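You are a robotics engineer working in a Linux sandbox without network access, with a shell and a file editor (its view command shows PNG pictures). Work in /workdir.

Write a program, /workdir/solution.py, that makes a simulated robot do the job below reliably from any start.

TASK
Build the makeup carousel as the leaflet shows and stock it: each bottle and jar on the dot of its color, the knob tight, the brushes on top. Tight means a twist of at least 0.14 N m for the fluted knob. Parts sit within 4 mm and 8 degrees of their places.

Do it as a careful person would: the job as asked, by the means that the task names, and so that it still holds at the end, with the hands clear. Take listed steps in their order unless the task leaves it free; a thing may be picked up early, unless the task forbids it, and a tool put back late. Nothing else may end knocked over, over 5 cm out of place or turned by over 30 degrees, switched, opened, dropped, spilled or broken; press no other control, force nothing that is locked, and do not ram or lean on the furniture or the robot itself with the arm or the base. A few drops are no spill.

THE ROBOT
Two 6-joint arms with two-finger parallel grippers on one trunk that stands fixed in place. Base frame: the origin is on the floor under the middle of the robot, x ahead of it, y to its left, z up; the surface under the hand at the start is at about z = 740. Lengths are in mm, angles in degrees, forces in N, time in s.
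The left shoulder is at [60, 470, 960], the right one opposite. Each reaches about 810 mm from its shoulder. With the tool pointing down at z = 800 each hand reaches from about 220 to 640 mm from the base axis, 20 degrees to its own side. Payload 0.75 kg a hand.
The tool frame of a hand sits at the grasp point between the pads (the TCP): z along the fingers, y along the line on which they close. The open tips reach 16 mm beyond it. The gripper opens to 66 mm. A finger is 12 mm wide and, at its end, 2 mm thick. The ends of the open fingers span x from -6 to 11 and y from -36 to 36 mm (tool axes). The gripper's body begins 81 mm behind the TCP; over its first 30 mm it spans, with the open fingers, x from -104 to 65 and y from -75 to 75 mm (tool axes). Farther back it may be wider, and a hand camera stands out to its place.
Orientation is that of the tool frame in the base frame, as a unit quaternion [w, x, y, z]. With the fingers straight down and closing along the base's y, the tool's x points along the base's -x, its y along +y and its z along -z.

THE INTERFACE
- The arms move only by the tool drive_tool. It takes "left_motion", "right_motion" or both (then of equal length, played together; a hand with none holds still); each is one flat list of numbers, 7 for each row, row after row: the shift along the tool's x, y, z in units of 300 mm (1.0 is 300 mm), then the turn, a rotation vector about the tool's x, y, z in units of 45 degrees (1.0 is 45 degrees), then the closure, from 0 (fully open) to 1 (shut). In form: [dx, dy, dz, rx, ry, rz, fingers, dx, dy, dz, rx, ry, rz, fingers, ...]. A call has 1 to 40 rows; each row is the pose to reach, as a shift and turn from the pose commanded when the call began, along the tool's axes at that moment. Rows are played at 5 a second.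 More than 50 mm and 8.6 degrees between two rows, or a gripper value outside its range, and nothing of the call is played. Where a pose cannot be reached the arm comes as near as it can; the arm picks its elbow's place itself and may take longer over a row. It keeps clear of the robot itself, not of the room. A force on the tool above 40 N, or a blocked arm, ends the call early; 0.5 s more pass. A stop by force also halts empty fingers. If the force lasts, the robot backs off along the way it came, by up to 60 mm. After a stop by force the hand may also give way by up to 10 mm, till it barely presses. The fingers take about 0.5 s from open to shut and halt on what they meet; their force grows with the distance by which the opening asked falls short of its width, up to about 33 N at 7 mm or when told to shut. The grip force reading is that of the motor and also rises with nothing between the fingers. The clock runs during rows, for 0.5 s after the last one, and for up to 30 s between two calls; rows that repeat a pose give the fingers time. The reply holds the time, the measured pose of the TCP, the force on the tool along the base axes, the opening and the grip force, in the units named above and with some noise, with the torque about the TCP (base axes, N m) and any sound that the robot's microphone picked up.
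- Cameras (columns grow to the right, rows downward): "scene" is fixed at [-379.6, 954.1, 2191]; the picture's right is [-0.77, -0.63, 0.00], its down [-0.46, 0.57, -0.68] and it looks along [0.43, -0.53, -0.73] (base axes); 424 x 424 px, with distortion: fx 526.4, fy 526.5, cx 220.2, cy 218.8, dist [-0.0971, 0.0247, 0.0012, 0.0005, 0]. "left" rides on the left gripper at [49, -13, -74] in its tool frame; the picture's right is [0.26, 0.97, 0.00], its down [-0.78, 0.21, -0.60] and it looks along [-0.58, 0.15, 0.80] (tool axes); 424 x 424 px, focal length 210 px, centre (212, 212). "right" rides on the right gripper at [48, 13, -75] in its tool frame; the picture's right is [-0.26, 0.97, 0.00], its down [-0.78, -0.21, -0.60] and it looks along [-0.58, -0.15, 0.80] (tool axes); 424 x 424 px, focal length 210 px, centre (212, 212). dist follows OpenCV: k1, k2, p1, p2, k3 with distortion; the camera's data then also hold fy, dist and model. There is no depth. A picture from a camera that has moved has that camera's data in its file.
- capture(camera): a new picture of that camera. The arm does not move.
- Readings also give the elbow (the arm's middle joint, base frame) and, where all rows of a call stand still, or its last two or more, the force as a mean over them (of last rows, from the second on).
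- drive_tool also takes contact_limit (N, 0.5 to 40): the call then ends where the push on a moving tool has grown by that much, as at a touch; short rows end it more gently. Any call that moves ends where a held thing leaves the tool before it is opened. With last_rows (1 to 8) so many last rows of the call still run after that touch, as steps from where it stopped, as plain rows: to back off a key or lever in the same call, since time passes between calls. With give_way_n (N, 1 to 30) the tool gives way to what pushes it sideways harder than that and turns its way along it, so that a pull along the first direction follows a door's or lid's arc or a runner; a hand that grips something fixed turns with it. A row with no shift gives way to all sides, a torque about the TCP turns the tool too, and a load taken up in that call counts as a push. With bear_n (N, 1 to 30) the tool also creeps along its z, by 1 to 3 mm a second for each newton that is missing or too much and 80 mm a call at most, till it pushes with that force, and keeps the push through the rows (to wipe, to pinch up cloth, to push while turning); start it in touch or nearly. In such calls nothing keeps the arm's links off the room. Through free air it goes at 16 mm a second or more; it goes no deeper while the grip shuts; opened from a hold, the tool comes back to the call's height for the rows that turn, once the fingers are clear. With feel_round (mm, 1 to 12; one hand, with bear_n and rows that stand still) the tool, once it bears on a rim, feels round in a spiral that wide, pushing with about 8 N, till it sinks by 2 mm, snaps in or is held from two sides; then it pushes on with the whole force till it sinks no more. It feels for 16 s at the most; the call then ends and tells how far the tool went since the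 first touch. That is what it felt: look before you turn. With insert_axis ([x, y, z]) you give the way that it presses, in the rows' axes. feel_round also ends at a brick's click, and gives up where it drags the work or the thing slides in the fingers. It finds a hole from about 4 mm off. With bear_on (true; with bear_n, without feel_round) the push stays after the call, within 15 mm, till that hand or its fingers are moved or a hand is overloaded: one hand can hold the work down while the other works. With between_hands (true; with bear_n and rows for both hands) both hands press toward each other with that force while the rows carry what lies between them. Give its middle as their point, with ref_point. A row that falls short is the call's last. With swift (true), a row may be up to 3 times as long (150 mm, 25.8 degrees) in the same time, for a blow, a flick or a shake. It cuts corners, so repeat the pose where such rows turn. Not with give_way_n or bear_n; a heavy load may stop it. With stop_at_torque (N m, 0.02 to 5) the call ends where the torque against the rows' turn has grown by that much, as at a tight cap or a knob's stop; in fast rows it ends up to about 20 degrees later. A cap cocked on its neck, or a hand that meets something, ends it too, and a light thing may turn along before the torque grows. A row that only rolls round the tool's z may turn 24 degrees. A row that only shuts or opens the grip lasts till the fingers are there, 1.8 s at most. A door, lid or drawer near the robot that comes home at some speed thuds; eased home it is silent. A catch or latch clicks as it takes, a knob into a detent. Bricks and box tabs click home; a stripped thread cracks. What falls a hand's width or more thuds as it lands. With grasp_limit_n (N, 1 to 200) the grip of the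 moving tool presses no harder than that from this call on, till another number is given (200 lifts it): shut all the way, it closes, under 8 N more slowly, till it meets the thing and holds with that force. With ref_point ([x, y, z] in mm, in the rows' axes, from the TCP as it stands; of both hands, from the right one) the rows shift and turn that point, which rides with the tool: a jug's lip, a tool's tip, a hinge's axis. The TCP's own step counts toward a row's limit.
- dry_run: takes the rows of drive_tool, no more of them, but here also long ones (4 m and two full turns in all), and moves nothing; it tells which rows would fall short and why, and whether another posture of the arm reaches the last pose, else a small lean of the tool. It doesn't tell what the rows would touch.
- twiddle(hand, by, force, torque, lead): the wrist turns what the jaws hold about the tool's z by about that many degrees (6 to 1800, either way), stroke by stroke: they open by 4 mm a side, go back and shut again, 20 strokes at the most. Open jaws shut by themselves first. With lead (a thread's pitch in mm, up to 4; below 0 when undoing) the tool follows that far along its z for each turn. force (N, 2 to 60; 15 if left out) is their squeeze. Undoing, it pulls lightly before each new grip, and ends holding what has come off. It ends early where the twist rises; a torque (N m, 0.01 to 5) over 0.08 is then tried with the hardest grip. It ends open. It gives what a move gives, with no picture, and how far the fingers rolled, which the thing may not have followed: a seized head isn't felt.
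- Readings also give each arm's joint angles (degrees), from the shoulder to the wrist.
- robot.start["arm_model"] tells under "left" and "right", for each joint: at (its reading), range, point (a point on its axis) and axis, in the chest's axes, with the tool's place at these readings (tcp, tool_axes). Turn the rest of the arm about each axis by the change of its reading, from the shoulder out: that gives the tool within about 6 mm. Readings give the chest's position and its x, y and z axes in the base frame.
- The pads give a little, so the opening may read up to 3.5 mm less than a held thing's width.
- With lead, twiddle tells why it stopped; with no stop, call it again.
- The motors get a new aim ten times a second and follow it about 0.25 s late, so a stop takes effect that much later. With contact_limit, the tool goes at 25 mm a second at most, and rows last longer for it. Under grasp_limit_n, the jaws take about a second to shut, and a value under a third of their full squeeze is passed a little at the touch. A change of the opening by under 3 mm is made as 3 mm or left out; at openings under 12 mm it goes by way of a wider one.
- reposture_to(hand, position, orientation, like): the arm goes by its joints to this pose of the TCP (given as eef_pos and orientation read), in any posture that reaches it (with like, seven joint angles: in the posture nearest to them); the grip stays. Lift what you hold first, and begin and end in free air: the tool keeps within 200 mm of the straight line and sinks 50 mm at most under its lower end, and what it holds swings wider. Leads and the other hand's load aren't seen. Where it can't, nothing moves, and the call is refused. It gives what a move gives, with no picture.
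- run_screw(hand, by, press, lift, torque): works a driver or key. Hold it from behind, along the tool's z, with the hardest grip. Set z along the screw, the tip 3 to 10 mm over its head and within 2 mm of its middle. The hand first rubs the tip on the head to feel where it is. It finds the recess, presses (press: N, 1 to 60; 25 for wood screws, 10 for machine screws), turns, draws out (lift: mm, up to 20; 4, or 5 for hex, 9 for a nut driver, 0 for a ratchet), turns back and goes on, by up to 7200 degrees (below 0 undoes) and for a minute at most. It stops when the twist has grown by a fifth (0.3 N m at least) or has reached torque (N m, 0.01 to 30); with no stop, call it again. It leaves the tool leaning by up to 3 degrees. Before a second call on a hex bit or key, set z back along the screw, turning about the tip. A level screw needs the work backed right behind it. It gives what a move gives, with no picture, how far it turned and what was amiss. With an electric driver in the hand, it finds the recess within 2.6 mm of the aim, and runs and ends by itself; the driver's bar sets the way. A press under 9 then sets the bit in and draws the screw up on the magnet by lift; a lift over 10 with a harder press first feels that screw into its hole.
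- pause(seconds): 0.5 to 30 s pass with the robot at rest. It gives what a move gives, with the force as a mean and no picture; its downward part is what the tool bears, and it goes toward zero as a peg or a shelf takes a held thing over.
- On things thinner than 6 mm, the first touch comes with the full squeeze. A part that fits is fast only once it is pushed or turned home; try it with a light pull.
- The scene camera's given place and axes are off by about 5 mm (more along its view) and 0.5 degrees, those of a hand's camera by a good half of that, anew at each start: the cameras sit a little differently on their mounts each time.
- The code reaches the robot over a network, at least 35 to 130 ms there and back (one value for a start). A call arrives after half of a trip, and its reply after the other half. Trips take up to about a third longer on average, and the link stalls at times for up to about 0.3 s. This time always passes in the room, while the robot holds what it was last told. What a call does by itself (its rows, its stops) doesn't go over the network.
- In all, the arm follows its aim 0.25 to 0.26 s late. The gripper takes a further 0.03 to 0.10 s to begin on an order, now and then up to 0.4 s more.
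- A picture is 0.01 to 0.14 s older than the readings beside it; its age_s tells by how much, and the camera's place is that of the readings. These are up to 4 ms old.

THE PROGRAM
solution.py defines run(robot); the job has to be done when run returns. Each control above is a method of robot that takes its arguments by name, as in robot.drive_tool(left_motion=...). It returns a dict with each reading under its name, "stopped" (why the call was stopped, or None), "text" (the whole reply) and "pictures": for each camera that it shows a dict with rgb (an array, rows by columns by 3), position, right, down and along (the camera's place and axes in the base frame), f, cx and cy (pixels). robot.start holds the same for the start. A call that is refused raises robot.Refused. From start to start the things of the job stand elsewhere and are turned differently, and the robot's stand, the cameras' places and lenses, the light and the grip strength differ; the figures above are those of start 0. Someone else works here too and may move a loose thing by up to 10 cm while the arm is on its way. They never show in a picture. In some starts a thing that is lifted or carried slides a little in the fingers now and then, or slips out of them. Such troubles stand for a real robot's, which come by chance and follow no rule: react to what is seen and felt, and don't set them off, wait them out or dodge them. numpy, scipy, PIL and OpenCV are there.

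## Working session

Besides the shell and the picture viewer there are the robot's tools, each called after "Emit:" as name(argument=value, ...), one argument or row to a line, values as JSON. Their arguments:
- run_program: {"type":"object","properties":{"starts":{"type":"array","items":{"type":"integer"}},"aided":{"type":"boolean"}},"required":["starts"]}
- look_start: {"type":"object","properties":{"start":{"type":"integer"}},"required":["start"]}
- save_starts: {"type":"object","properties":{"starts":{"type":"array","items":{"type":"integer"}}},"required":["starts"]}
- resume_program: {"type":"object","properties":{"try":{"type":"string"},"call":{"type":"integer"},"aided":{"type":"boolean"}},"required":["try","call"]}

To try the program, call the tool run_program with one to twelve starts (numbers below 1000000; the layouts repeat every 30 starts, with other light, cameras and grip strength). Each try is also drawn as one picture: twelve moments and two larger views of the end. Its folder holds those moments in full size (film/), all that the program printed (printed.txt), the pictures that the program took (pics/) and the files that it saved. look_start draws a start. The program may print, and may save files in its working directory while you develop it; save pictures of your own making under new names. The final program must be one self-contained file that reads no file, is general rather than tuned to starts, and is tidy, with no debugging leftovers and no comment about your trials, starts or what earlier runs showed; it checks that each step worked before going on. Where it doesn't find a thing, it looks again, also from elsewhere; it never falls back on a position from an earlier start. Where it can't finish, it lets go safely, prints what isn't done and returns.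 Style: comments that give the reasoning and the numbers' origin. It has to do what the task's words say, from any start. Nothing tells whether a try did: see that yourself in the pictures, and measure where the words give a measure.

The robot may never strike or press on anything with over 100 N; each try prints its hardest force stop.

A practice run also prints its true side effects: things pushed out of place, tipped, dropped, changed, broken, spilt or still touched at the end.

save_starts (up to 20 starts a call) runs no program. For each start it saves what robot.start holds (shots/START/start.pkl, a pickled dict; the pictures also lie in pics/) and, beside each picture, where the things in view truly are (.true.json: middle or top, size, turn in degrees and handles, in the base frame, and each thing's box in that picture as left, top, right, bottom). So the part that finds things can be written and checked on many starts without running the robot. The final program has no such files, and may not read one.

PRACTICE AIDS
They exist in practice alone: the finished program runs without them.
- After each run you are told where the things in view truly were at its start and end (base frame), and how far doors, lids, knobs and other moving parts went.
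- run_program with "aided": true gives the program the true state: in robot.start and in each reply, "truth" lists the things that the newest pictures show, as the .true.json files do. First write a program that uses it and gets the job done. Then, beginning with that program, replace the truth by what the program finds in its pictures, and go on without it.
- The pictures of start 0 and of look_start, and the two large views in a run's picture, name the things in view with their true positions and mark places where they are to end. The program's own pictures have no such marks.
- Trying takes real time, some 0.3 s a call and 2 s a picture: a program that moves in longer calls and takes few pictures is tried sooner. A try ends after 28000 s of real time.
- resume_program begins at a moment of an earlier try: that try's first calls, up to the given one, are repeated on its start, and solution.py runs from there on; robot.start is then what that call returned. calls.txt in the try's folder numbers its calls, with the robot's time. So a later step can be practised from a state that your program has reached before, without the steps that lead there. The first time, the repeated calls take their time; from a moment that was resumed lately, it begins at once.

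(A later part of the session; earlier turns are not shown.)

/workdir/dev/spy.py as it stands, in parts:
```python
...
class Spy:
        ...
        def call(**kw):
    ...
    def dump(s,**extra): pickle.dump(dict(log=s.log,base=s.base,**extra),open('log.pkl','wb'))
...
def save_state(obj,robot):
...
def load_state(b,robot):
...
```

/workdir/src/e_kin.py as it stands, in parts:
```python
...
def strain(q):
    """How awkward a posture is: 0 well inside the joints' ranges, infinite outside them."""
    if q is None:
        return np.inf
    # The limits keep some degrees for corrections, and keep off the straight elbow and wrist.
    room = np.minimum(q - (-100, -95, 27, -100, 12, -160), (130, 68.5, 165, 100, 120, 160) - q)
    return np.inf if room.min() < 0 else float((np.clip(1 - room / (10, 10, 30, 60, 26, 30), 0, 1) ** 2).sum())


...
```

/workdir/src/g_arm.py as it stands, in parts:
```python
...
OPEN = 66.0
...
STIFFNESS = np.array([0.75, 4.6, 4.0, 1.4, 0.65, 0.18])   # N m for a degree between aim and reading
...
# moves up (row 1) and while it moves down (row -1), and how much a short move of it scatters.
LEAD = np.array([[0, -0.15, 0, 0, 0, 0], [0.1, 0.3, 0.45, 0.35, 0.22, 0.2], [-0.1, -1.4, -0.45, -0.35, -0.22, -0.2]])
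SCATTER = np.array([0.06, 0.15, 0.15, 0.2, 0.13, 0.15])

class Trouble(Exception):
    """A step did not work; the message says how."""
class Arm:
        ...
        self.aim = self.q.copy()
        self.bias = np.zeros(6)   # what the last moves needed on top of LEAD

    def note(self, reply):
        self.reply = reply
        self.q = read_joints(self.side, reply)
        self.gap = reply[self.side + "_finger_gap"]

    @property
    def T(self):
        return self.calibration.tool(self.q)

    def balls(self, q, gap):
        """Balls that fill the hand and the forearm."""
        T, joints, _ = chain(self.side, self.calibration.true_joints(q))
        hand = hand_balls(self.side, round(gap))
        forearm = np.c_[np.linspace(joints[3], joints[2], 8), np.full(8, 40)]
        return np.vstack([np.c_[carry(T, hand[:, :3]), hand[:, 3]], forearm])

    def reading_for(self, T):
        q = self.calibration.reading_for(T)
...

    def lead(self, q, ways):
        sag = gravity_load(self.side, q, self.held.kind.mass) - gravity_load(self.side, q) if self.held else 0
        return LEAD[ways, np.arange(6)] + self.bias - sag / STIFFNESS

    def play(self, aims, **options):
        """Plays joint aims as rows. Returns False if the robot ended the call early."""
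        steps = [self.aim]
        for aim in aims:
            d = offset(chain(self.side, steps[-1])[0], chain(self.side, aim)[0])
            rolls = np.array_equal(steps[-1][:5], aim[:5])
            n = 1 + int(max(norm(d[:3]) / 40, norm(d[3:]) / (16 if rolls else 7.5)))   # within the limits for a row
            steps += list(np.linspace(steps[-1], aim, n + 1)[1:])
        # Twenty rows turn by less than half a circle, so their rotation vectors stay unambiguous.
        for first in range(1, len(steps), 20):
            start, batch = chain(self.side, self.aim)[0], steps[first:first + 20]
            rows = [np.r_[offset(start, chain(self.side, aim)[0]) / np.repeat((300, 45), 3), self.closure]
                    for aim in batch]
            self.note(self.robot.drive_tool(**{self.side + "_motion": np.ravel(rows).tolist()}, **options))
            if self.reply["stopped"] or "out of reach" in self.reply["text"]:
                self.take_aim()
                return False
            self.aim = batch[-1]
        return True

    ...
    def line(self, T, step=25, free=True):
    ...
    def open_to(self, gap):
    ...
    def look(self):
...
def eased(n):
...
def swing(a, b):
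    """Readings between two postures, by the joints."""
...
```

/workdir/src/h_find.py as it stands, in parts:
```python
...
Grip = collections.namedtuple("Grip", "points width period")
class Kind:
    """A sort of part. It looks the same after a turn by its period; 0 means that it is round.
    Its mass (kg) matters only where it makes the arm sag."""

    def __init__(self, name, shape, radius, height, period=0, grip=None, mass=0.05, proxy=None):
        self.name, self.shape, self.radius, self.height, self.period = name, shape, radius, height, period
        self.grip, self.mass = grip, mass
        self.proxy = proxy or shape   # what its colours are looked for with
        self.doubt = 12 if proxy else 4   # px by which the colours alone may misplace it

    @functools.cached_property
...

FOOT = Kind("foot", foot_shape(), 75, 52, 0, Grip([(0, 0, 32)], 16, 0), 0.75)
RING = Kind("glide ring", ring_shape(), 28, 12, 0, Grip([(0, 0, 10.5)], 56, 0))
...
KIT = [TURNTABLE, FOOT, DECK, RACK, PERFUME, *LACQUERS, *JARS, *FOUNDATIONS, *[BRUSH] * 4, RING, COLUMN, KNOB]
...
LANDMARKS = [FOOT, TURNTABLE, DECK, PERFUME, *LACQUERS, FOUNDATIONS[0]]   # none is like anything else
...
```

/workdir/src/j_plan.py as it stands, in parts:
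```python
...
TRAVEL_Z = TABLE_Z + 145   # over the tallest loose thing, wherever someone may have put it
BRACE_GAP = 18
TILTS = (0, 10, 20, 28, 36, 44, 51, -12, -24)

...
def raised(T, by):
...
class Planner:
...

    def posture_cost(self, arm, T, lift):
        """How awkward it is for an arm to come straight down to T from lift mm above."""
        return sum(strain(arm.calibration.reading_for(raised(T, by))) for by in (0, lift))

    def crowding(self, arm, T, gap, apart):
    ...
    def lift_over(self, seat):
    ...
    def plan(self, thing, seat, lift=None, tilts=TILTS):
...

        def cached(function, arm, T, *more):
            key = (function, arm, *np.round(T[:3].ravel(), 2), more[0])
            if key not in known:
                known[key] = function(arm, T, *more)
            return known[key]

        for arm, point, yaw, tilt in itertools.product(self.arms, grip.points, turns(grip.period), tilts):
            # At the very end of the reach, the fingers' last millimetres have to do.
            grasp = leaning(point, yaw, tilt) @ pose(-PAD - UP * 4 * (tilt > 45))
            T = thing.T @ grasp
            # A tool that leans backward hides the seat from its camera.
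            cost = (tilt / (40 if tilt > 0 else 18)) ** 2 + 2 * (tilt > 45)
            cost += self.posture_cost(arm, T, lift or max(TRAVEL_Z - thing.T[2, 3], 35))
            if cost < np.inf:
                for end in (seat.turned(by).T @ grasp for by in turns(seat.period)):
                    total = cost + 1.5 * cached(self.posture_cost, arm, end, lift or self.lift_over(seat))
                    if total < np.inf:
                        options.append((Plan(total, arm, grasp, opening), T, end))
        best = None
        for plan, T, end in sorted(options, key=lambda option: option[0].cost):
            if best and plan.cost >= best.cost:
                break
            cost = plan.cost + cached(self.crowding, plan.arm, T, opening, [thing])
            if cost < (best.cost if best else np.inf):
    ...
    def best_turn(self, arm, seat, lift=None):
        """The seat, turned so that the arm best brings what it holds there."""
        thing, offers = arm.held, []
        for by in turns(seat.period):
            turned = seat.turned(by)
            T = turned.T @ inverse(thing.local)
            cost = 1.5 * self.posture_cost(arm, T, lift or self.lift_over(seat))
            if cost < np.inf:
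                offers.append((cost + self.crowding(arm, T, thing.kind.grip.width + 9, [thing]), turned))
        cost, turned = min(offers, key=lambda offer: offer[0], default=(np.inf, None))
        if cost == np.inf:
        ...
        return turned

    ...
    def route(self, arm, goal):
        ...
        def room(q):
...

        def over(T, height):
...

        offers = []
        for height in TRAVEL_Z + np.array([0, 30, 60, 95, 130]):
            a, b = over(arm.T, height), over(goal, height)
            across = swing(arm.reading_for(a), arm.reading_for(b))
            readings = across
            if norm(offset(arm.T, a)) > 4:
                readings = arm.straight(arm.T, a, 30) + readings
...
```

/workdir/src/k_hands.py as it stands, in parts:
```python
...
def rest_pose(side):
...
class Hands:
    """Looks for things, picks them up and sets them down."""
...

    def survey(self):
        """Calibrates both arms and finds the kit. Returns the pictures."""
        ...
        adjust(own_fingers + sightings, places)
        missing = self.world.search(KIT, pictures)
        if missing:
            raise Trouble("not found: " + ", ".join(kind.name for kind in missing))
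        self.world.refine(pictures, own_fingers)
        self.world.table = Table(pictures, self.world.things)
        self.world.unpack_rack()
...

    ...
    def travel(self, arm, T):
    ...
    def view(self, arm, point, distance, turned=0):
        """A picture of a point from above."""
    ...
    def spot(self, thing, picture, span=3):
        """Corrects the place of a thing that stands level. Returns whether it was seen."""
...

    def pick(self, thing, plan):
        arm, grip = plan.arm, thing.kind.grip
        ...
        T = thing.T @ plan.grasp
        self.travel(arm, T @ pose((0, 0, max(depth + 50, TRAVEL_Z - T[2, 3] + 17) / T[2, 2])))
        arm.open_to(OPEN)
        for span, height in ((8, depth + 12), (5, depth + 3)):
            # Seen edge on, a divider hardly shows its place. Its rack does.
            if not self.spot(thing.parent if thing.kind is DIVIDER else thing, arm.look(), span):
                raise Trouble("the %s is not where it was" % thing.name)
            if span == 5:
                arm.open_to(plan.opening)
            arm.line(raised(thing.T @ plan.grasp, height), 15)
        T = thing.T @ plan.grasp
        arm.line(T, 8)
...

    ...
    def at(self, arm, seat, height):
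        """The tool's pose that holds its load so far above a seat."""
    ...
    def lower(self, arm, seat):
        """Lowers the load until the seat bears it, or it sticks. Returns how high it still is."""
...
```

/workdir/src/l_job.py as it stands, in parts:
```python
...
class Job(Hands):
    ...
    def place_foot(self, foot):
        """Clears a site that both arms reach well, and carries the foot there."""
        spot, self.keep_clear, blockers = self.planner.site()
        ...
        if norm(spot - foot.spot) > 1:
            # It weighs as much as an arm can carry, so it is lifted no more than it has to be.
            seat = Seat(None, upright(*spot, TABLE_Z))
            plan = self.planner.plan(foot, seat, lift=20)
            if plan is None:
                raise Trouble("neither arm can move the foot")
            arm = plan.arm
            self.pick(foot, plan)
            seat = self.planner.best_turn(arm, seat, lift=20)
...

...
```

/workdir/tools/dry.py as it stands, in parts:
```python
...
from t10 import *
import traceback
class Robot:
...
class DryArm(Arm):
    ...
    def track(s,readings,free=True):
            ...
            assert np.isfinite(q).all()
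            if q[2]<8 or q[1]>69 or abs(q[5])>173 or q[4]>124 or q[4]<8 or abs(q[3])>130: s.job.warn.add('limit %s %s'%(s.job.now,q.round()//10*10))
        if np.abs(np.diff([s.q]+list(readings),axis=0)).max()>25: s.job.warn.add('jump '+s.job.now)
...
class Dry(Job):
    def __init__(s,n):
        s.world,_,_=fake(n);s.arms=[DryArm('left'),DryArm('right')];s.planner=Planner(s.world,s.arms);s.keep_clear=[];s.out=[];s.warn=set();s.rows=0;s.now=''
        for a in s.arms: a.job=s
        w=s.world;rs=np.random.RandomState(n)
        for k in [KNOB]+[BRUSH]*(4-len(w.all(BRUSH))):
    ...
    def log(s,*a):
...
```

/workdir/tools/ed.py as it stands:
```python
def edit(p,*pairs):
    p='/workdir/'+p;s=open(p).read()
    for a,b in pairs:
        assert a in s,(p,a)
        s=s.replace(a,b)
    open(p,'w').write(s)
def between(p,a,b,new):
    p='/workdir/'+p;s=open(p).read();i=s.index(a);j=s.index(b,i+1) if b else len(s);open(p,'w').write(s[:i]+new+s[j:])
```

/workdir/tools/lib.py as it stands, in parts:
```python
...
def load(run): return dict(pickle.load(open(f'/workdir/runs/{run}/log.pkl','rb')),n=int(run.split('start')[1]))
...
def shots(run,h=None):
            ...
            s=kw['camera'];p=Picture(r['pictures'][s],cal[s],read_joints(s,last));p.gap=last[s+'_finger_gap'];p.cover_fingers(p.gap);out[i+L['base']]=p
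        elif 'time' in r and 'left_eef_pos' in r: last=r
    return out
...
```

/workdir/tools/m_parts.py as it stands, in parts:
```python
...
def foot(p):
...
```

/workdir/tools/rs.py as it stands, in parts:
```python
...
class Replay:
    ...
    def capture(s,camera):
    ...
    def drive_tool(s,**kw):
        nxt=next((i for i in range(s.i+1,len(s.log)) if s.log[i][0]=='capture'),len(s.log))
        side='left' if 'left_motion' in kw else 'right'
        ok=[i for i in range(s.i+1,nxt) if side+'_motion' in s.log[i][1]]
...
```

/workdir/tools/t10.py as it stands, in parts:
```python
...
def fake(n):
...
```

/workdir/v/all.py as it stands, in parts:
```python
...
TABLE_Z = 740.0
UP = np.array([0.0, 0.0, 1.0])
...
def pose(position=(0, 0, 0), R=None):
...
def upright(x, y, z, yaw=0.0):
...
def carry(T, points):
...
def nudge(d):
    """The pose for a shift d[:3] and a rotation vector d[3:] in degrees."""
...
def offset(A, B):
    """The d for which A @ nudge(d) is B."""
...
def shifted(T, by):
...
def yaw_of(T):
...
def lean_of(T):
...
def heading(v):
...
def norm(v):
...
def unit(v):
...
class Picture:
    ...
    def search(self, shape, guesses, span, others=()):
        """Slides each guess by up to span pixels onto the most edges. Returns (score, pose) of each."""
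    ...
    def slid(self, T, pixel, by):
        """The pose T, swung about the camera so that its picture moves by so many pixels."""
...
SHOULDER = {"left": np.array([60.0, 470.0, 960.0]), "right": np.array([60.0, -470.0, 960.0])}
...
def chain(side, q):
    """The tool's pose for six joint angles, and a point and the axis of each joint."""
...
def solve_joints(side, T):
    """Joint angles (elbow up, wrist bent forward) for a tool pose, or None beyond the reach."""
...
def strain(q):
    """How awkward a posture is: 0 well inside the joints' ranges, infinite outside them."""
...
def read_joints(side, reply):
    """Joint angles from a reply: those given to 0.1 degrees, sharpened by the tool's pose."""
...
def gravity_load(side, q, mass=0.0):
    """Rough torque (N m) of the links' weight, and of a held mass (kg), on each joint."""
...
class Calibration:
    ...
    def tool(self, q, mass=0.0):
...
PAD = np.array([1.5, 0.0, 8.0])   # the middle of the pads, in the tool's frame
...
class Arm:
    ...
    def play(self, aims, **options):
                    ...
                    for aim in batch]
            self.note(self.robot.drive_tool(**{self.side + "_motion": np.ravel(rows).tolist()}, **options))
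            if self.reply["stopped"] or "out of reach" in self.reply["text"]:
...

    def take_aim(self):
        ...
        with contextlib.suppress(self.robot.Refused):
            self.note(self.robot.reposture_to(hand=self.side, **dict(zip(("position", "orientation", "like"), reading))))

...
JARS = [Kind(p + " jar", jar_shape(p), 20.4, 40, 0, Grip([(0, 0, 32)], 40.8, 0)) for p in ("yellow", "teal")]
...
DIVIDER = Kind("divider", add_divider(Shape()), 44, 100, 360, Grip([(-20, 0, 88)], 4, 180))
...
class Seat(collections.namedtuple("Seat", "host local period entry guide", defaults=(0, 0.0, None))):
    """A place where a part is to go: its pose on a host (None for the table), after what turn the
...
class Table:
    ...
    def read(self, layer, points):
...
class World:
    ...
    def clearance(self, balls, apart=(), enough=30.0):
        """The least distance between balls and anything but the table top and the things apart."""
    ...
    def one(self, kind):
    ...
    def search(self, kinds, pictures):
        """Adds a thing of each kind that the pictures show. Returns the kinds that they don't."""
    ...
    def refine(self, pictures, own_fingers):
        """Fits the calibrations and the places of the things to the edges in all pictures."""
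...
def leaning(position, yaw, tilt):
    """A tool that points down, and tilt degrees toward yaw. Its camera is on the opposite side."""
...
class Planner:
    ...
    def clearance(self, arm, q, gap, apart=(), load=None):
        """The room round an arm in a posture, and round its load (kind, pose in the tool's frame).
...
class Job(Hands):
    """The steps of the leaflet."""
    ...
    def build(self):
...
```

```bash
cd /workdir/tools; cat > t9.py <<'E'
from lib import *
for run,a,b in [('028_start0',119,124),('028_start0',128,130),('028_start2',113,119)]:
    L=load(run)
    r0=L['log'][0][2];cmd={s:chain(s,read_joints(s,r0))[0] for s in SHOULDER}
    for i,(n,kw,r) in enumerate(L['log'][1:],1):
        if n=='reposture_to': s=kw['hand'];cmd[s]=chain(s,read_joints(s,r))[0]
        if n!='drive_tool': continue
        s='left' if 'left_motion' in kw else 'right';m=np.reshape(kw[s+'_motion'],(-1,7))
        P=[cmd[s]@nudge(x[:6]*np.repeat((300,45),3)) for x in m];cmd[s]=P[-1]
        if a<=i<=b:
            print(i,r['time'],'read',read_joints(s,r),r[s+'_eef_pos'],r[s+'_force'],r[s+'_torque'],[l for l in r['text'].split('\n') if not l.startswith(('left','right','time','chest'))][:3])
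            for k in (sorted({len(P)-1}|set(range(0,len(P),3))) if r['stopped'] else [len(P)-1]): print('    ',k+1,solve_joints(s,P[k]),P[k][:3,3])
E
python3 t9.py 2>&1 | cut -c1-420
```

```text
119 258.2 read [40.37 59.53 48.83 -6.27 53.61  7.62] [555.6, -71.7, 777.2] [0.2, 0.7, 3.1] [-0.25, 0.16, 0.0] []
     9 [40.28 59.16 50.62 -6.1  52.26  7.81] [553.26 -73.98 771.96]
120 259.4 read [40.33 59.52 49.11 -6.31 53.29  7.61] [555.7, -72.2, 776.0] [4.0, 3.2, 5.3] [-0.28, 0.22, -0.08] []
     2 [40.28 59.16 50.62 -6.1  52.26  7.81] [553.26 -73.98 771.96]
121 261.9 read [40.37 59.57 48.09 -6.32 55.21  7.49] [554.6, -73.2, 779.6] [16.3, 14.0, -19.4] [0.1, -0.21, 0.05] []
     9 [40.32 54.5  48.75 -5.92 54.23  7.26] [564.54 -63.74 833.25]
122 265.5 read [ 45.16  42.74  83.69  11.63  40.4  -43.19] [419.3, -71.7, 769.4] [-9.7, -7.9, 2.6] [0.03, -0.02, 0.02] ['stops so far: 1, the hardest at 40 N', 'stopped in row 16 (right hand): the force on the tool passed its limit at 40 N (the readings are from after the stop); the commanded pose is now the measured one']
     1 [40.5  56.29 49.56 -5.91 53.08  6.93] [559.83 -64.7  809.43]
     4 [41.06 52.92 56.1  -4.01 49.67  1.47] [543.19 -63.13 809.77]
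     7 [ 42.24  47.67  66.18   0.28  44.86 -10.11] [510.26 -60.2  810.53]
     10 [ 43.92  42.6   75.7    6.29  41.4  -25.67] [468.32 -56.76 811.61]
     13 [ 45.86  38.71  82.79  12.1   40.2  -41.12] [426.51 -53.56 812.86]
     16 [ 47.61  36.26  87.1   16.01  40.9  -52.54] [392.69 -52.02 813.6 ]
     19 [ 48.58  35.2   88.92  17.68  41.33 -57.96] [376.32 -50.83 814.27]
     20 [ 48.65  35.13  89.04  17.79  41.37 -58.32] [375.19 -50.75 814.32]
124 267.8 read [ 45.25  42.27  84.59  11.    39.9  -42.59] [417.9, -74.2, 769.4] [9.3, 8.9, -13.5] [0.13, -0.11, -0.05] ['stops so far: 1, the hardest at 40 N']
     4 [ 45.05  39.29  84.3   11.43  39.74 -42.96] [426.86 -66.67 799.15]
129 281.1 read [ -2.43  48.03  67.28 -13.78  53.57  29.62] [632.5, -532.6, 796.2] [0.2, -0.3, -2.4] [0.01, 0.24, -0.08] ['stops so far: 2, the hardest at 40 N', 'stopped in row 5 (right hand): the force on the tool passed its limit at 40 N (the readings are from after the stop); the commanded pose is now the measured one']
     1 [ -2.41  44.72  67.69 -15.03  47.74  31.36] [ 658.41 -533.57  833.69]
     4 [ -2.41  39.99  65.18 -13.88  54.81  29.52] [ 655.47 -534.29  890.02]
     7 [ -2.42  36.75  60.04 -12.96  63.02  27.75] [ 652.41 -534.99  946.27]
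     10 [ -1.91  38.77  58.62 -13.73  65.02  27.52] [ 651.08 -532.66  932.71]
     13 [ -1.9   40.59  63.44 -14.27  58.95  29.08] [ 649.51 -531.79  890.43]
     16 [ -1.9   45.51  67.39 -15.47  50.28  31.17] [ 650.41 -530.58  824.93]
     19 [ -1.9   47.15  67.87 -15.84  48.21  31.75] [ 650.64 -530.26  807.32]
113 227.7 read [-36.84  58.89  52.5   -6.71  41.48   8.5 ] [577.6, 62.9, 777.6] [3.9, -2.6, 2.1] [0.24, 0.32, -0.09] []
     2 [-36.85  58.8   52.65  -6.81  40.85   8.46] [578.74  61.84 778.71]
114 229.9 read [-36.8   58.86  51.58  -6.4   43.18   8.29] [577.5, 63.8, 781.2] [11.9, -8.8, -20.3] [-0.24, -0.13, 0.06] []
     8 [-36.9   54.33  51.37  -5.86  42.47   7.81] [589.78  55.02 836.28]
115 233.3 read [-47.48  49.22  72.53  14.01  33.91 -31.52] [488.9, 42.2, 773.7] [-11.1, 9.5, 2.7] [0.23, -0.01, 0.14] ['stops so far: 1, the hardest at 40 N', 'stopped in row 15 (left hand): the force on the tool passed its limit at 40 N (the readings are from after the stop); the commanded pose is now the measured one']
     1 [-37.05  56.33  51.74  -5.66  41.34   7.68] [586.72  56.09 812.28]
     4 [-38.31  54.58  55.19  -3.96  39.46   4.17] [575.28  51.7  812.53]
     7 [-41.05  51.49  61.19   0.13  36.4   -3.88] [551.27  42.47 813.04]
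     10 [-45.12  48.15  67.62   6.8   33.85 -16.5 ] [517.23  29.49 813.75]
     13 [-50.17  45.34  72.87  15.04  33.22 -32.16] [476.93  14.41 814.53]
     16 [-55.63  43.49  76.16  22.52  35.39 -47.68] [434.75   0.49 814.84]
     19 [-60.78  42.64  77.43  27.51  38.69 -60.28] [396.42 -13.36 815.98]
     20 [-62.31  42.55  77.5   28.59  39.92 -63.63] [385.13 -17.43 816.37]
117 235.4 read [-47.41  49.18  72.74  13.79  33.17 -31.01] [489.6, 41.1, 773.9] [12.9, -14.4, -12.0] [0.25, 0.13, 0.09] ['stops so far: 1, the hardest at 40 N']
     4 [-47.49  46.36  72.09  13.9   33.05 -31.17] [497.44  31.49 808.23]
118 237.4 read [-47.38  48.96  71.89  11.78  38.09 -29.64] [482.1, 48.5, 774.0] [0.5, -0.4, 5.2] [-0.03, 0.44, 0.05] ['stops so far: 2, the hardest at 40 N', 'stopped in row 6 (left hand): the force on the tool passed its limit at 40 N (the readings are from after the stop); the commanded pose is now the measured one']
     1 [-47.45  46.36  72.29  13.7   32.34 -30.73] [497.81  30.5  808.03]
     4 [-47.45  40.63  70.79  11.47  38.87 -27.97] [497.5   30.29 868.19]
     7 [-47.45  35.41  66.22   9.42  48.39 -25.11] [494.89  32.43 938.4 ]
     10 [-47.17  34.43  65.45   8.94  51.06 -24.21] [493.49  37.81 949.52]
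     13 [-44.6   33.63  66.76   7.8   51.61 -20.29] [505.59  60.42 947.73]
     16 [-39.11  31.92  69.55   5.37  52.8  -11.92] [527.23 109.34 944.16]
     19 [-31.08  29.42  73.65   1.82  54.53   0.31] [548.81 181.4  939.56]
     20 [-27.93  28.44  75.25   0.43  55.21   5.11] [554.12 209.45 937.97]
```

```bash
cd /workdir/tools; cat > p.py <<'E'
from ed import *
edit('src/g_arm.py',
('''LEAD = np.array([[0, -0.15, 0, 0, 0, 0], [0.1, 0.3, 0.45, 0.35, 0.22, 0.2], [-0.1, -1.4, -0.45, -0.35, -0.22, -0.2]])
''','''LEAD = np.array([[0, -0.15, 0, 0, 0, 0], [0.1, 0.95, 0.45, 0.35, 0.22, 0.2], [-0.1, 0.15, -0.45, -0.35, -0.22, -0.2]])
SHOULDER_LEAD = (0, -0.1, -0.22)   # in the same rows: what each N m of the arm's own weight adds
SHOULDER_LIMIT = 11.6   # N m of weight; under more, the shoulder does not rise
'''),
('''        sag = gravity_load(self.side, q, self.held.kind.mass) - gravity_load(self.side, q) if self.held else 0
        return LEAD[ways, np.arange(6)] + self.bias - sag / STIFFNESS
''','''        weight = gravity_load(self.side, q)
        lead = LEAD[ways, np.arange(6)] + self.bias - (gravity_load(self.side, q, self.mass) - weight) / STIFFNESS
        lead[1] += SHOULDER_LEAD[ways[1]] * weight[1]
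        return lead
'''),
('''    def balls(self, q, gap):''','''    @property
    def mass(self):
        return self.held.kind.mass if self.held else 0.0

    def balls(self, q, gap):'''),
('''        steps = [self.aim]
''','''        # Within the limits for a row. Under a heavy load, haste reads as a force and stops the call.
        steps, longest = [self.aim], 40 if self.mass < 0.2 else 16
'''),
('''norm(d[:3]) / 40, norm(d[3:]) / (16 if rolls else 7.5)))   # within the limits for a row''','''norm(d[:3]) / longest, norm(d[3:]) / (16 if rolls else 7.5)))'''))
edit('src/h_find.py',
('''Grip([(0, 0, 32)], 16, 0), 0.75)''','''Grip([(0, 0, 32)], 16, 0), 0.0)   # it is never lifted'''),
('''Its mass (kg) matters only where it makes the arm sag.''','''Its mass (kg) is what an arm has to bear.'''))
edit('src/j_plan.py',
('''    def posture_cost(self, arm, T, lift):
        """How awkward it is for an arm to come straight down to T from lift mm above."""
        return sum(strain(arm.calibration.reading_for(raised(T, by))) for by in (0, lift))
''','''    def posture_cost(self, arm, T, lift, mass):
        """How awkward it is for an arm to come straight down to T from lift mm above."""
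        postures = [arm.calibration.reading_for(raised(T, by)) for by in (0, lift)]
        cost = sum(strain(q) for q in postures)
        return cost if cost < np.inf and gravity_load(arm.side, postures[0], mass)[1] < SHOULDER_LIMIT else np.inf
'''),
('''lift or max(TRAVEL_Z - thing.T[2, 3], 35))''','''lift or max(TRAVEL_Z - thing.T[2, 3], 35), thing.kind.mass)'''),
('''cached(self.posture_cost, arm, end, lift or self.lift_over(seat))''','''cached(self.posture_cost, arm, end, lift or self.lift_over(seat), thing.kind.mass)'''),
('''self.posture_cost(arm, T, lift or self.lift_over(seat))''','''self.posture_cost(arm, T, lift or self.lift_over(seat), arm.mass)'''),
('''        for height in TRAVEL_Z + np.array([0, 30, 60, 95, 130]):
            a, b = over(arm.T, height), over(goal, height)
            across = swing(arm.reading_for(a), arm.reading_for(b))
            readings = across
''','''        for height, inward in itertools.product(TRAVEL_Z + np.array([0, 30, 60, 95, 130]), (0, 60, 120)):
            a, b = over(arm.T, height), over(goal, height)
            across = swing(arm.reading_for(a), arm.reading_for(b))
            if inward:   # a swing bulges away from the shoulder; this draws its middle in
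                middle = arm.calibration.tool((across[0] + across[-1]) / 2)
                drawn = shifted(middle, inward * unit((SHOULDER[arm.side] - middle[:3, 3]) * (1, 1, 0)))
                drawn = arm.calibration.reading_for(drawn)
                if strain(drawn) == np.inf:
                    continue
                bend = np.sin(np.pi * eased(len(across)))
                across = list(across + np.outer(bend, drawn - (across[0] + across[-1]) / 2))
            readings = across
'''))
edit('src/k_hands.py',
('''        missing = self.world.search(KIT, pictures)
        if missing:
            raise Trouble("not found: " + ", ".join(kind.name for kind in missing))
        self.world.refine(pictures, own_fingers)
''','''        # The landmarks' edges sharpen the calibration enough to tell the smaller things apart.
        self.world.search(LANDMARKS, pictures)
        self.world.refine(pictures, own_fingers)
        self.world.things = []
        missing = self.world.search(KIT, pictures)
        if missing:
            raise Trouble("not found: " + ", ".join(kind.name for kind in missing))
        self.world.refine(pictures, own_fingers)
'''))
edit('src/l_job.py',
('''and carries the foot there.''','''and slides the foot there.'''),
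('''            # It weighs as much as an arm can carry, so it is lifted no more than it has to be.
            seat = Seat(None, upright(*spot, TABLE_Z))
            plan = self.planner.plan(foot, seat, lift=20)
''','''            # It weighs more than an outstretched arm can lift.
            seat = Seat(None, upright(*spot, TABLE_Z))
            plan = self.planner.plan(foot, seat, lift=30)
'''),
('''lift=20)
            arm.line(raised(arm.T, 22), 6, free=False)
            arm.line(self.at(arm, seat, 18), 15)
            self.lower(arm, seat)
''','''lift=30)
            arm.line(self.at(arm, seat, 1), 7, free=False)
            self.log("slid", offset(seat.T, foot.T), arm.reply[arm.side + "_force"])
'''))
edit('tools/dry.py',
('''        s.world,_,_=fake(n);s.arms=[DryArm('left'),DryArm('right')];''','''        h=load_state(open('/workdir/v/sv%d.pkl'%n,'rb').read(),None);s.world=h.world;s.arms=[DryArm('left'),DryArm('right')]
        for a,b in zip(s.arms,h.arms): a.calibration=b.calibration;a.q=a.reading_for(rest_pose(a.side))
        '''))
between('tools/dry.py','''        w=s.world;rs=''','''    def survey''','')
E
python3 p.py; export OMP_NUM_THREADS=1; python3 rs.py 24; (python3 dry.py $(seq 0 14) > ../v/d0.txt 2>&1 &) ; python3 dry.py $(seq 15 29) > ../v/d1.txt 2>&1; sleep 15; cat ../v/d0.txt ../v/d1.txt | cut -c1-330
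```

```text
24  shift [-3.41 -0.63] 0.2 max 1.2 brush yaw [('brown foundation', 3)] [('brush', array([246., 163.])), ('brush', array([356., 632.])), ('brush', array([212., 534.]))] 25
0 [611, 528] >jar:r0 >col:r0 >kno:r0 rin:r1 tur:l1 jar:r0 jar:r1 lac:r0 lac:r0 per:r0 fou:r0 fou:r0 col:r0 div:r2 div:r2 div:r0 div:r0 dec:r0 kno:r0 bru:l0 bru:l0 bru:r0 bru:l0 2821 24  
1 [575, 541] >lac:l0 >jar:r0 >kno:l0 rin:l2 tur:l0 jar:r0 jar:l0 lac:r0 lac:l0 per:r0 fou:r0 fou:r0 col:l1 div:r2 div:r2 div:r0 div:r0 dec:r0 kno:l0 bru:l1 bru:l0 bru:l0 bru:l0 2970 28  
2 [573, 522] >lac:r0 >fou:r0 >rin:l0 rin:l2 tur:l0 jar:r0 jar:r1 lac:r0 lac:r0 per:r0 fou:r0 fou:r0 col:l0 div:r2 div:r2 div:r2 div:r1 dec:r0 kno:r0 bru:l0 bru:l0 bru:l0 bru:l0 2519 22  
3 [582, 513] >jar:r0 >jar:r0 >fou:r0 rin:r2 tur:l0 jar:r0 jar:r0 lac:r0 lac:r0 per:r0 fou:r0 fou:r0 col:l2 div:r2 div:r2 div:r2 div:r0 dec:r0 kno:r0 bru:l1 bru:l0 bru:l0 bru:l0 2892 26  
4 [573, 522] >jar:l0 >kno:r0 rin:r1 tur:l0 jar:r0 jar:l0 lac:r0 lac:r0 per:r0 fou:r0 fou:r0 col:l0 div:r2 div:r2 div:r1 div:r0 dec:r0 kno:r0 bru:l0 bru:l0 bru:l0 bru:l0 2627 23  
5 [594, 544] >lac:r0 >jar:r0 >kno:l0 rin:l2 tur:l1 jar:r0 jar:r0 lac:r0 lac:r0 per:r0 fou:r0 fou:r1 col:l0 div:r3 div:r2 div:r0 div:r0 dec:r0 kno:l0 bru:l1 bru:l1 bru:l0 bru:l0 2720 24  
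6 [587, 519] >lac:r0 >jar:r0 >fou:r0 rin:r1 tur:l1 jar:r0 jar:r0 lac:r0 lac:r0 per:r0 fou:r0 fou:r0 col:r0 div:r2 div:r2 div:r2 div:r1 dec:r0 kno:r1 bru:l1 bru:l0 bru:l0 bru:l0 2719 23  
7 [568, 516] >jar:r0 >bru:l0 rin:r1 tur:l0 jar:r0 jar:r0 lac:r0 lac:r0 per:r0 fou:r0 fou:l0 col:l0 div:r2 div:r2 div:r1 div:r1 dec:r0 kno:r0 bru:l0 bru:l0 bru:l0 bru:l0 2719 23  
8 [597, 530] >per:r0 >lac:r1 >lac:l0 >rin:r0 >kno:r0 rin:r1 tur:l1 jar:r0 jar:r1 lac:r0 lac:l1 per:r0 fou:r0 fou:r0 col:l0 div:r2 div:r2 div:r2 div:r1 dec:r0 kno:r0 bru:l1 bru:l0 bru:l0 bru:l0 3093 23  
9 [573, 522] >jar:r0 >rin:r0 rin:r2 tur:l0 jar:r0 jar:r0 lac:r0 lac:r0 per:r0 fou:r0 fou:l0 col:l0 div:r2 div:r2 div:r2 div:r1 dec:r1 kno:l0 bru:l0 bru:l0 bru:l0 bru:l0 2601 21  
10 [573, 522] >lac:r0 >jar:l0 >rin:r0 >kno:r0 rin:r2 tur:l0 jar:r0 jar:l1 lac:r0 lac:l1 per:r0 fou:r0 fou:r0 col:l0 div:r2 div:r2 div:r1 div:r0 dec:r0 kno:r0 bru:l0 bru:l0 bru:l0 bru:l0 3038 23  
11 [532, 532] >bru:l0 >rin:l0 >kno:r0 rin:l1 tur:l0 jar:r0 jar:l1 lac:r0 lac:r0 per:r0 fou:r0 fou:l0 col:l0 div:r2 div:r2 div:r1 div:r0 dec:r0 kno:r0 bru:l0 bru:l0 bru:l0 bru:l0 2790 27  
12 [550, 515] >lac:r0 >rin:r0 >col:l0 rin:r1 tur:l0 jar:r0 jar:r0 lac:r0 lac:r0 per:r0 fou:r0 fou:r0 col:l0 div:r2 div:r2 div:r1 div:r0 dec:r0 kno:r0 bru:l0 bru:l0 bru:l0 bru:l0 2766 23  
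13 [586, 499] >jar:r0 >fou:l0 >rin:r0 rin:r1 tur:l1 jar:r0 jar:l2 lac:r0 lac:l0 per:r0 fou:r0 fou:l1 col:l0 div:r2 div:r2 div:r2 div:r1 dec:r0 kno:l0 bru:l1 bru:l0 bru:l0 bru:l0 2893 24  
15 [524, 541] >per:l0 >kno:l0 rin:r2 tur:l0 jar:r0 jar:r0 lac:r0 lac:r0 per:l0 fou:r0 fou:r1 col:l0 div:r3 div:r2 div:r2 div:r0 dec:r0 kno:l0 bru:l0 bru:l0 bru:l0 bru:l0 2738 24  
16 [559, 506] >jar:l0 >fou:l0 >rin:r0 >kno:r0 rin:r2 tur:l0 jar:r0 jar:l0 lac:r0 lac:r0 per:r0 fou:l0 fou:r0 col:l0 div:r2 div:r2 div:r2 div:r0 dec:r1 kno:r0 bru:l0 bru:l0 bru:l0 bru:l0 3157 27  
17 [555, 520] >dec:r0 >lac:r0 >fou:r0 rin:r2 tur:l0 jar:r1 jar:r0 lac:r0 lac:r0 per:r0 fou:l0 fou:r0 col:l0 div:r2 div:r2 div:r2 div:r1 dec:r0 kno:l0 bru:l1 bru:l0 bru:l0 bru:l0 2807 26  
18 [559, 525] >jar:l0 >bru:l0 rin:r1 tur:l0 jar:l1 jar:r0 lac:r0 lac:r0 per:r0 fou:r0 fou:r0 col:l0 div:r2 div:r2 div:r2 div:r1 dec:r0 kno:r0 bru:l0 bru:l0 bru:l0 bru:l0 2652 23  
19 [555, 520] >jar:l0 >rin:r0 >kno:r0 rin:r1 tur:l0 jar:r0 jar:l1 lac:r0 lac:r0 per:r0 fou:r0 fou:l0 col:l0 div:r2 div:r2 div:r2 div:r0 dec:r0 kno:r0 bru:l0 bru:l0 bru:l0 bru:l0 2779 24  
20 [577, 508] >fou:r0 >fou:r0 >rin:l0 rin:l2 tur:l0 jar:r0 jar:l2 lac:r0 lac:r0 per:r0 fou:r0 fou:r0 col:l0 div:r2 div:r2 div:r2 div:r1 dec:r0 kno:l0 bru:l0 bru:l0 bru:l0 bru:l0 2777 22  
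21 [555, 520] >per:r0 >lac:r0 >rin:l0 >kno:l0 rin:l2 tur:l0 jar:r0 jar:l1 lac:r0 lac:r0 per:r0 fou:r0 fou:r0 col:l0 div:r2 div:r2 div:r1 div:r0 dec:r1 kno:l0 bru:l0 bru:l0 bru:l0 bru:l0 2871 23  
22 [573, 522] >lac:r0 >jar:l0 >rin:r0 >kno:r0 rin:r1 tur:l0 jar:r0 jar:l2 lac:r0 lac:r1 per:r0 fou:r0 fou:r0 col:l0 div:r2 div:r2 div:r1 div:r0 dec:r1 kno:r0 bru:l0 bru:l0 bru:l0 bru:l0 3010 22  
23 [582, 513] >lac:r0 >fou:l0 >bru:r0 >rin:r0 >kno:r0 rin:r2 tur:l0 jar:r0 jar:r0 lac:r0 lac:r0 per:r0 fou:r0 fou:l1 col:l0 div:r2 div:r2 div:r2 div:r1 dec:r0 kno:r0 bru:l0 bru:l0 bru:l0 bru:r0 3049 23  
24 [611, 528] >dec:r0 >kno:r0 rin:r1 tur:l1 jar:r0 jar:l0 lac:r0 lac:r0 per:r1 fou:r0 fou:l2 col:l1 div:r2 div:r2 div:r1 div:r0 dec:r0 kno:r0 bru:l1 bru:l1 bru:l1 bru:l0 2782 27  
25 [573, 522] >lac:r0 >lac:r0 >fou:r0 >fou:r0 rin:r2 tur:l0 jar:r0 jar:r0 lac:r0 lac:r0 per:r0 fou:r0 fou:r0 col:l0 div:r2 div:r2 div:r2 div:r0 dec:r0 kno:r0 bru:l1 bru:l1 bru:l1 bru:l1 2893 24  
there is no place to put the teal jar; trying again
26 [590, 485] >per:r0 >lac:l0 >rin:r0 rin:r1 tur:l1 jar:r0 906 5  TROUBLE yellow jar there is no place to put the teal jar ['fit_all', 'persist', 'persist', 'fit', 'prepare', 'stow']
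27 [541, 524] >per:l0 >jar:r0 >bru:l0 >rin:r0 rin:r2 tur:l0 jar:r0 jar:r0 lac:r0 lac:r0 per:l0 fou:r0 fou:r0 col:l0 div:r2 div:r2 div:r2 div:r1 dec:r0 kno:l0 bru:l1 bru:l0 bru:l0 bru:l0 3111 24  
28 [582, 513] >lac:r0 >jar:r0 >fou:r0 >rin:l0 rin:l2 tur:l0 jar:r0 jar:r0 lac:r0 lac:r0 per:r0 fou:r0 fou:r0 col:l0 div:r2 div:r2 div:r1 div:r0 dec:r1 kno:r0 bru:l1 bru:l0 bru:l0 bru:l0 2850 23  
29 [573, 522] >lac:l0 >col:l0 rin:r1 tur:l0 jar:r0 jar:r1 lac:r0 lac:l0 per:r0 fou:r0 fou:r0 col:l0 div:r2 div:r2 div:r2 div:r1 dec:r0 kno:r0 bru:l0 bru:l0 bru:l0 bru:l0 2666 23  
```

```bash
cd /workdir/tools; cat > t9.py <<'E'
from lib import *
h=load_state(open('/workdir/v/sv26.pkl','rb').read(),None);w=h.world;pl=h.planner
j=w.one(JARS[1]);print(j.spot)
for a in h.arms:
  print(a.side,a.calibration.values[:6])
  for tilt in(44,48,51,55,58,62):
    yaw=heading(j.spot-SHOULDER[a.side][:2])
    for d in(0,12):
        T=leaning(carry(j.T,(0,0,32)),yaw+d,tilt)@pose(-PAD-UP*4)
        q=a.calibration.reading_for(T);q2=a.calibration.reading_for(raised(T,145))
        if q is not None: print(tilt,d,q,q2,strain(q),strain(q2),round(pl.clearance(a,q,62,[j,*h.arms]),1),gravity_load(a.side,q,.05)[1].round(1))
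E
python3 t9.py
```

```text
[645.62  -9.79]
left [ 1.01 -0.12  0.06 -1.14  1.7   1.59]
48 0 [-40.33  76.96  23.63   1.14  29.84  -1.59] None inf inf 24.5 10.6
51 0 [-40.33  73.57  32.22   1.14  21.65  -1.59] [-40.33  62.39  26.7    1.14  38.35  -1.59] inf inf 19.1 10.5
51 12 [-43.6   76.21  26.79  25.79  27.71 -33.13] [-43.6   66.89  17.73  17.47  45.   -22.71] inf inf 19.1 10.5
55 0 [-40.33  71.35  39.17   1.14  12.92  -1.59] [-40.33  57.92  37.74   1.14  27.79  -1.59] inf 0.5663578313532469 11.8 10.4
55 12 [-43.83  73.32  35.07  37.55  19.97 -45.06] [-43.83  60.13  33.4   23.75  33.03 -29.53] inf 0.6821650962365493 11.8 10.4
58 0 [-40.33  70.47  42.89   1.14   7.08  -1.59] [-40.33  56.01  43.24   1.14  21.2   -1.59] inf 0.6281200560905355 6.2 10.3
58 12 [-43.99  72.25  39.16  50.47  15.89 -58.01] [-43.99  57.9   39.55  29.66  26.98 -35.53] inf 0.5180207610910259 6.2 10.4
62 0 [-40.33  69.99  46.59   1.14  -0.15  -1.59] [-40.33  54.41  48.85   1.14  13.19  -1.59] inf 0.9845686194670017 -1.2 10.3
62 12 [-44.19  71.63  43.11  74.45  12.9  -81.97] [-44.19  56.09  45.57  40.91  20.49 -46.82] inf 0.599164769782435 -1.2 10.3
right [ 0.05  0.16 -0.43  1.11 -0.37 -0.87]
44 0 [38.12 74.03 27.87 -1.11 34.83  0.87] None inf inf 25.7 10.5
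44 12 [ 35.23  77.29  21.24  15.05  40.31 -22.46] None inf inf 25.7 10.5
48 0 [38.12 70.21 37.75 -1.11 24.75  0.87] [38.12 59.33 31.41 -1.11 41.98  0.87] inf 0.7346391249837031 18.5 10.4
48 12 [ 34.97  72.1   33.88  22.18  29.79 -29.93] [ 34.97  62.08  26.    14.47  46.72 -20.27] inf inf 18.5 10.4
51 0 [38.12 68.61 42.75 -1.11 18.36  0.87] [38.12 56.14 39.25 -1.11 34.33  0.87] inf 0.370057021592446 13.1 10.3
51 12 [ 34.79  70.25  39.37  29.53  24.14 -37.36] [ 34.79  58.1   35.42  18.2   38.82 -24.24] inf 0.5176101392160608 13.1 10.3
55 0 [38.12 67.36 47.8  -1.11 10.56  0.87] [38.12 53.47 46.67 -1.11 25.56  0.87] inf 0.3472252235018802 7.9 10.2
55 12 [ 34.55  68.83  44.71  44.31  18.34 -52.17] [ 34.55  55.11  43.49  24.72  30.68 -30.87] inf 0.28205720211570734 5.8 10.2
58 0 [38.12 66.89 50.74 -1.11  5.08  0.87] [38.12 52.15 51.02 -1.11 19.54  0.87] inf 0.5439778797053171 7.6 10.1
58 12 [ 34.38  68.3   47.76  60.64  15.5  -68.5 ] [ 34.38  53.68  48.06  31.59  25.56 -37.75] 1.9225727572989428 0.3176925487803567 0.2 10.2
62 0 [  38.12   66.77   53.79 -181.11    2.58 -179.13] [38.12 51.02 55.73 -1.11 11.96  0.87] inf inf 5.3 10.1
62 12 [ 34.18  68.12  50.88  87.67  14.41 -95.48] [ 34.18  52.45  52.94  45.03  20.01 -51.16] 2.4212191555052067 0.5038726759404073 -3.3 10.1
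```

```bash
cd /workdir/tools; cat > p.py <<'E'
from ed import *
edit('src/e_kin.py',
('''    room = np.minimum(q - (-100, -95, 27, -100, 12, -160), (130, 68.5, 165, 100, 120, 160) - q)
    return np.inf if room.min() < 0 else float((np.clip(1 - room / (10, 10, 30, 60, 26, 30), 0, 1) ** 2).sum())''',
'''    room = np.minimum(q - (-100, -95, 27, -100, 8, -160), (130, 69.2, 165, 100, 120, 160) - q)
    return np.inf if room.min() < 0 else float((np.clip(1 - room / (10, 11, 30, 60, 30, 30), 0, 1) ** 2).sum())'''))
edit('src/g_arm.py',
('''        lead[1] += SHOULDER_LEAD[ways[1]] * weight[1]
''','''        lead[1] = min(lead[1] + SHOULDER_LEAD[ways[1]] * weight[1], 69.8 - q[1])   # its range ends at 70
'''))
edit('src/j_plan.py',
('TILTS = (0, 10, 20, 28, 36, 44, 51, -12, -24)','TILTS = (0, 10, 20, 28, 36, 44, 50, 53, 56, -12, -24)'),
('''            # At the very end of the reach, the fingers' last millimetres have to do.
''','''            if not grip.period:   # one of the turns is to point straight away from the shoulder
                yaw += heading(carry(thing.T, point)[:2] - SHOULDER[arm.side][:2]) - yaw_of(thing.T)
            # At the very end of the reach, the fingers' last millimetres have to do.
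'''))
edit('src/k_hands.py',
('''        self.travel(arm, T @ pose((0, 0, max(depth + 50, TRAVEL_Z - T[2, 3] + 17) / T[2, 2])))
        arm.open_to(OPEN)
        for span, height in ((8, depth + 12), (5, depth + 3)):
            # Seen edge on, a divider hardly shows its place. Its rack does.
            if not self.spot(thing.parent if thing.kind is DIVIDER else thing, arm.look(), span):
                raise Trouble("the %s is not where it was" % thing.name)
            if span == 5:
                arm.open_to(plan.opening)
            arm.line(raised(thing.T @ plan.grasp, height), 15)
''','''        behind = T @ pose((0, 0, max(depth + 50, TRAVEL_Z - T[2, 3] + 17) / T[2, 2]))
        direct = lean_of(T) > 135 and strain(arm.calibration.reading_for(behind)) < np.inf
        if direct:
            self.travel(arm, behind)
            arm.open_to(OPEN)
        self.confirm(thing, arm.look() if direct else self.view(arm, thing.T[:3, 3], 260), 8)
        over = raised(thing.T @ plan.grasp, depth + 12)
        arm.line(over, 15) if direct else self.travel(arm, over)
        self.confirm(thing, arm.look(), 5)
        arm.open_to(plan.opening)
        arm.line(raised(thing.T @ plan.grasp, depth + 3), 15)
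'''),
('''    def pick(self, thing, plan):''','''    def confirm(self, thing, picture, span):
        # Seen edge on, a divider hardly shows its place. Its rack does.
        if not self.spot(thing.parent if thing.kind is DIVIDER else thing, picture, span):
            raise Trouble("the %s is not where it was" % thing.name)

    def pick(self, thing, plan):'''))
edit('tools/dry.py',('q[1]>69 or','q[1]>69.8 or'),('q[4]<8 or','q[4]<6 or'),
('a.calibration=b.calibration;','a.calibration=b.calibration;a.calibration.values[1]+=float(os.environ.get("SH",0));'),('import traceback','import traceback,os'))
E
python3 p.py
cat > ../dev/full.py <<'E'
def run(robot):
    import builtins,traceback
    robot=Spy(robot);states={};t0=time.time();count=collections.Counter();out=open('log.txt','w');said=[]
    def log(*a): builtins.print(robot.n,*a,file=out,flush=True)
    def say(*a): log('SAY',*a);said.append(' '.join(map(str,(robot.n,*a))))
    globals()['print']=say
    Hands.log=lambda s,*a:log(*a)
    def mark(s,k): count[k]+=1;k+=str(count[k]);states[k]=(robot.n,save_state(s,robot));log('MARK',k,round(time.time()-t0))
    Hands.mark=mark
    def text(r): return [l for l in r['text'].split('\n') if not l.startswith(('left','right','time','chest'))]
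    def seen(s,arm): log(text(arm.reply));robot.capture(camera='scene');s.mark('drop')
    Hands.seen=seen
    h=Job(robot)
    try: h.build()
    except Exception as e: log(traceback.format_exc());said.append('END %r %s'%(e,[f.name for f in traceback.extract_tb(e.__traceback__)][2:]))
    mark(h,'end');robot.dump(states=states);builtins.print(*[s[:200] for s in said[-6:]],sep='\n')
E
export OMP_NUM_THREADS=1; (SH=-1 python3 dry.py 26 20 22 > ../v/d0.txt 2>&1 &) ; python3 dry.py 26 14 2 28; cat ../v/d0.txt; cd ..; python3 tools/build.py full
```

```text
26 [590, 485] >per:r0 >lac:l0 >rin:r0 rin:r1 tur:l1 jar:r0 >jar:r8 jar:r0 lac:r0 lac:l1 per:r0 fou:r0 fou:r0 col:l0 div:r2 div:r2 div:r1 div:r1 dec:r0 kno:r0 bru:l1 bru:l0 bru:l0 bru:l0 2925 27  
14 [582, 513] >lac:r0 >fou:l0 >rin:r0 rin:r2 tur:l0 jar:r0 jar:l3 lac:r0 lac:r0 per:r0 fou:r0 fou:l0 col:l0 div:r2 div:r2 div:r2 div:r1 dec:r0 kno:l0 bru:l1 bru:l0 bru:l0 bru:l0 2909 24  
2 [573, 522] >lac:r0 >fou:r0 >rin:l0 rin:l2 tur:l0 jar:r0 jar:r1 lac:r0 lac:r0 per:r0 fou:r0 fou:r0 col:l0 div:r2 div:r2 div:r0 div:r0 dec:r0 kno:r0 bru:l0 bru:l0 bru:l0 bru:l0 2514 22  
28 [582, 513] >lac:r0 >jar:r0 >fou:r0 >rin:l0 rin:l2 tur:l0 jar:r0 jar:r0 lac:r0 lac:r0 per:r0 fou:r0 fou:r0 col:l0 div:r2 div:r2 div:r1 div:r0 dec:r1 kno:r0 bru:l1 bru:l0 bru:l0 bru:l0 2847 25  
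26 [590, 485] >per:r0 >lac:l0 >rin:r0 rin:r1 tur:l1 jar:r0 >jar:r10 jar:r0 lac:r0 lac:l1 per:r0 fou:r0 fou:r0 col:l0 div:r2 div:r2 div:r1 div:r1 dec:r0 kno:r0 bru:l1 bru:l0 bru:l0 bru:l0 2930 27  
20 [577, 508] >fou:r0 >fou:r0 >rin:l0 rin:l2 tur:l0 jar:r0 jar:l2 lac:r0 lac:r0 per:r0 fou:r0 fou:r0 col:l0 div:r2 div:r2 div:r2 div:r1 dec:r0 kno:l0 bru:l0 bru:l0 bru:l0 bru:l0 2797 23  
22 [573, 522] >lac:r0 >jar:l0 >rin:r0 >kno:r0 rin:r1 tur:l0 jar:r0 jar:l2 lac:r0 lac:r1 per:r0 fou:r0 fou:r0 col:l0 div:r2 div:r2 div:r1 div:r0 dec:r1 kno:r0 bru:l0 bru:l0 bru:l0 bru:l0 3085 24  
2110 lines
```

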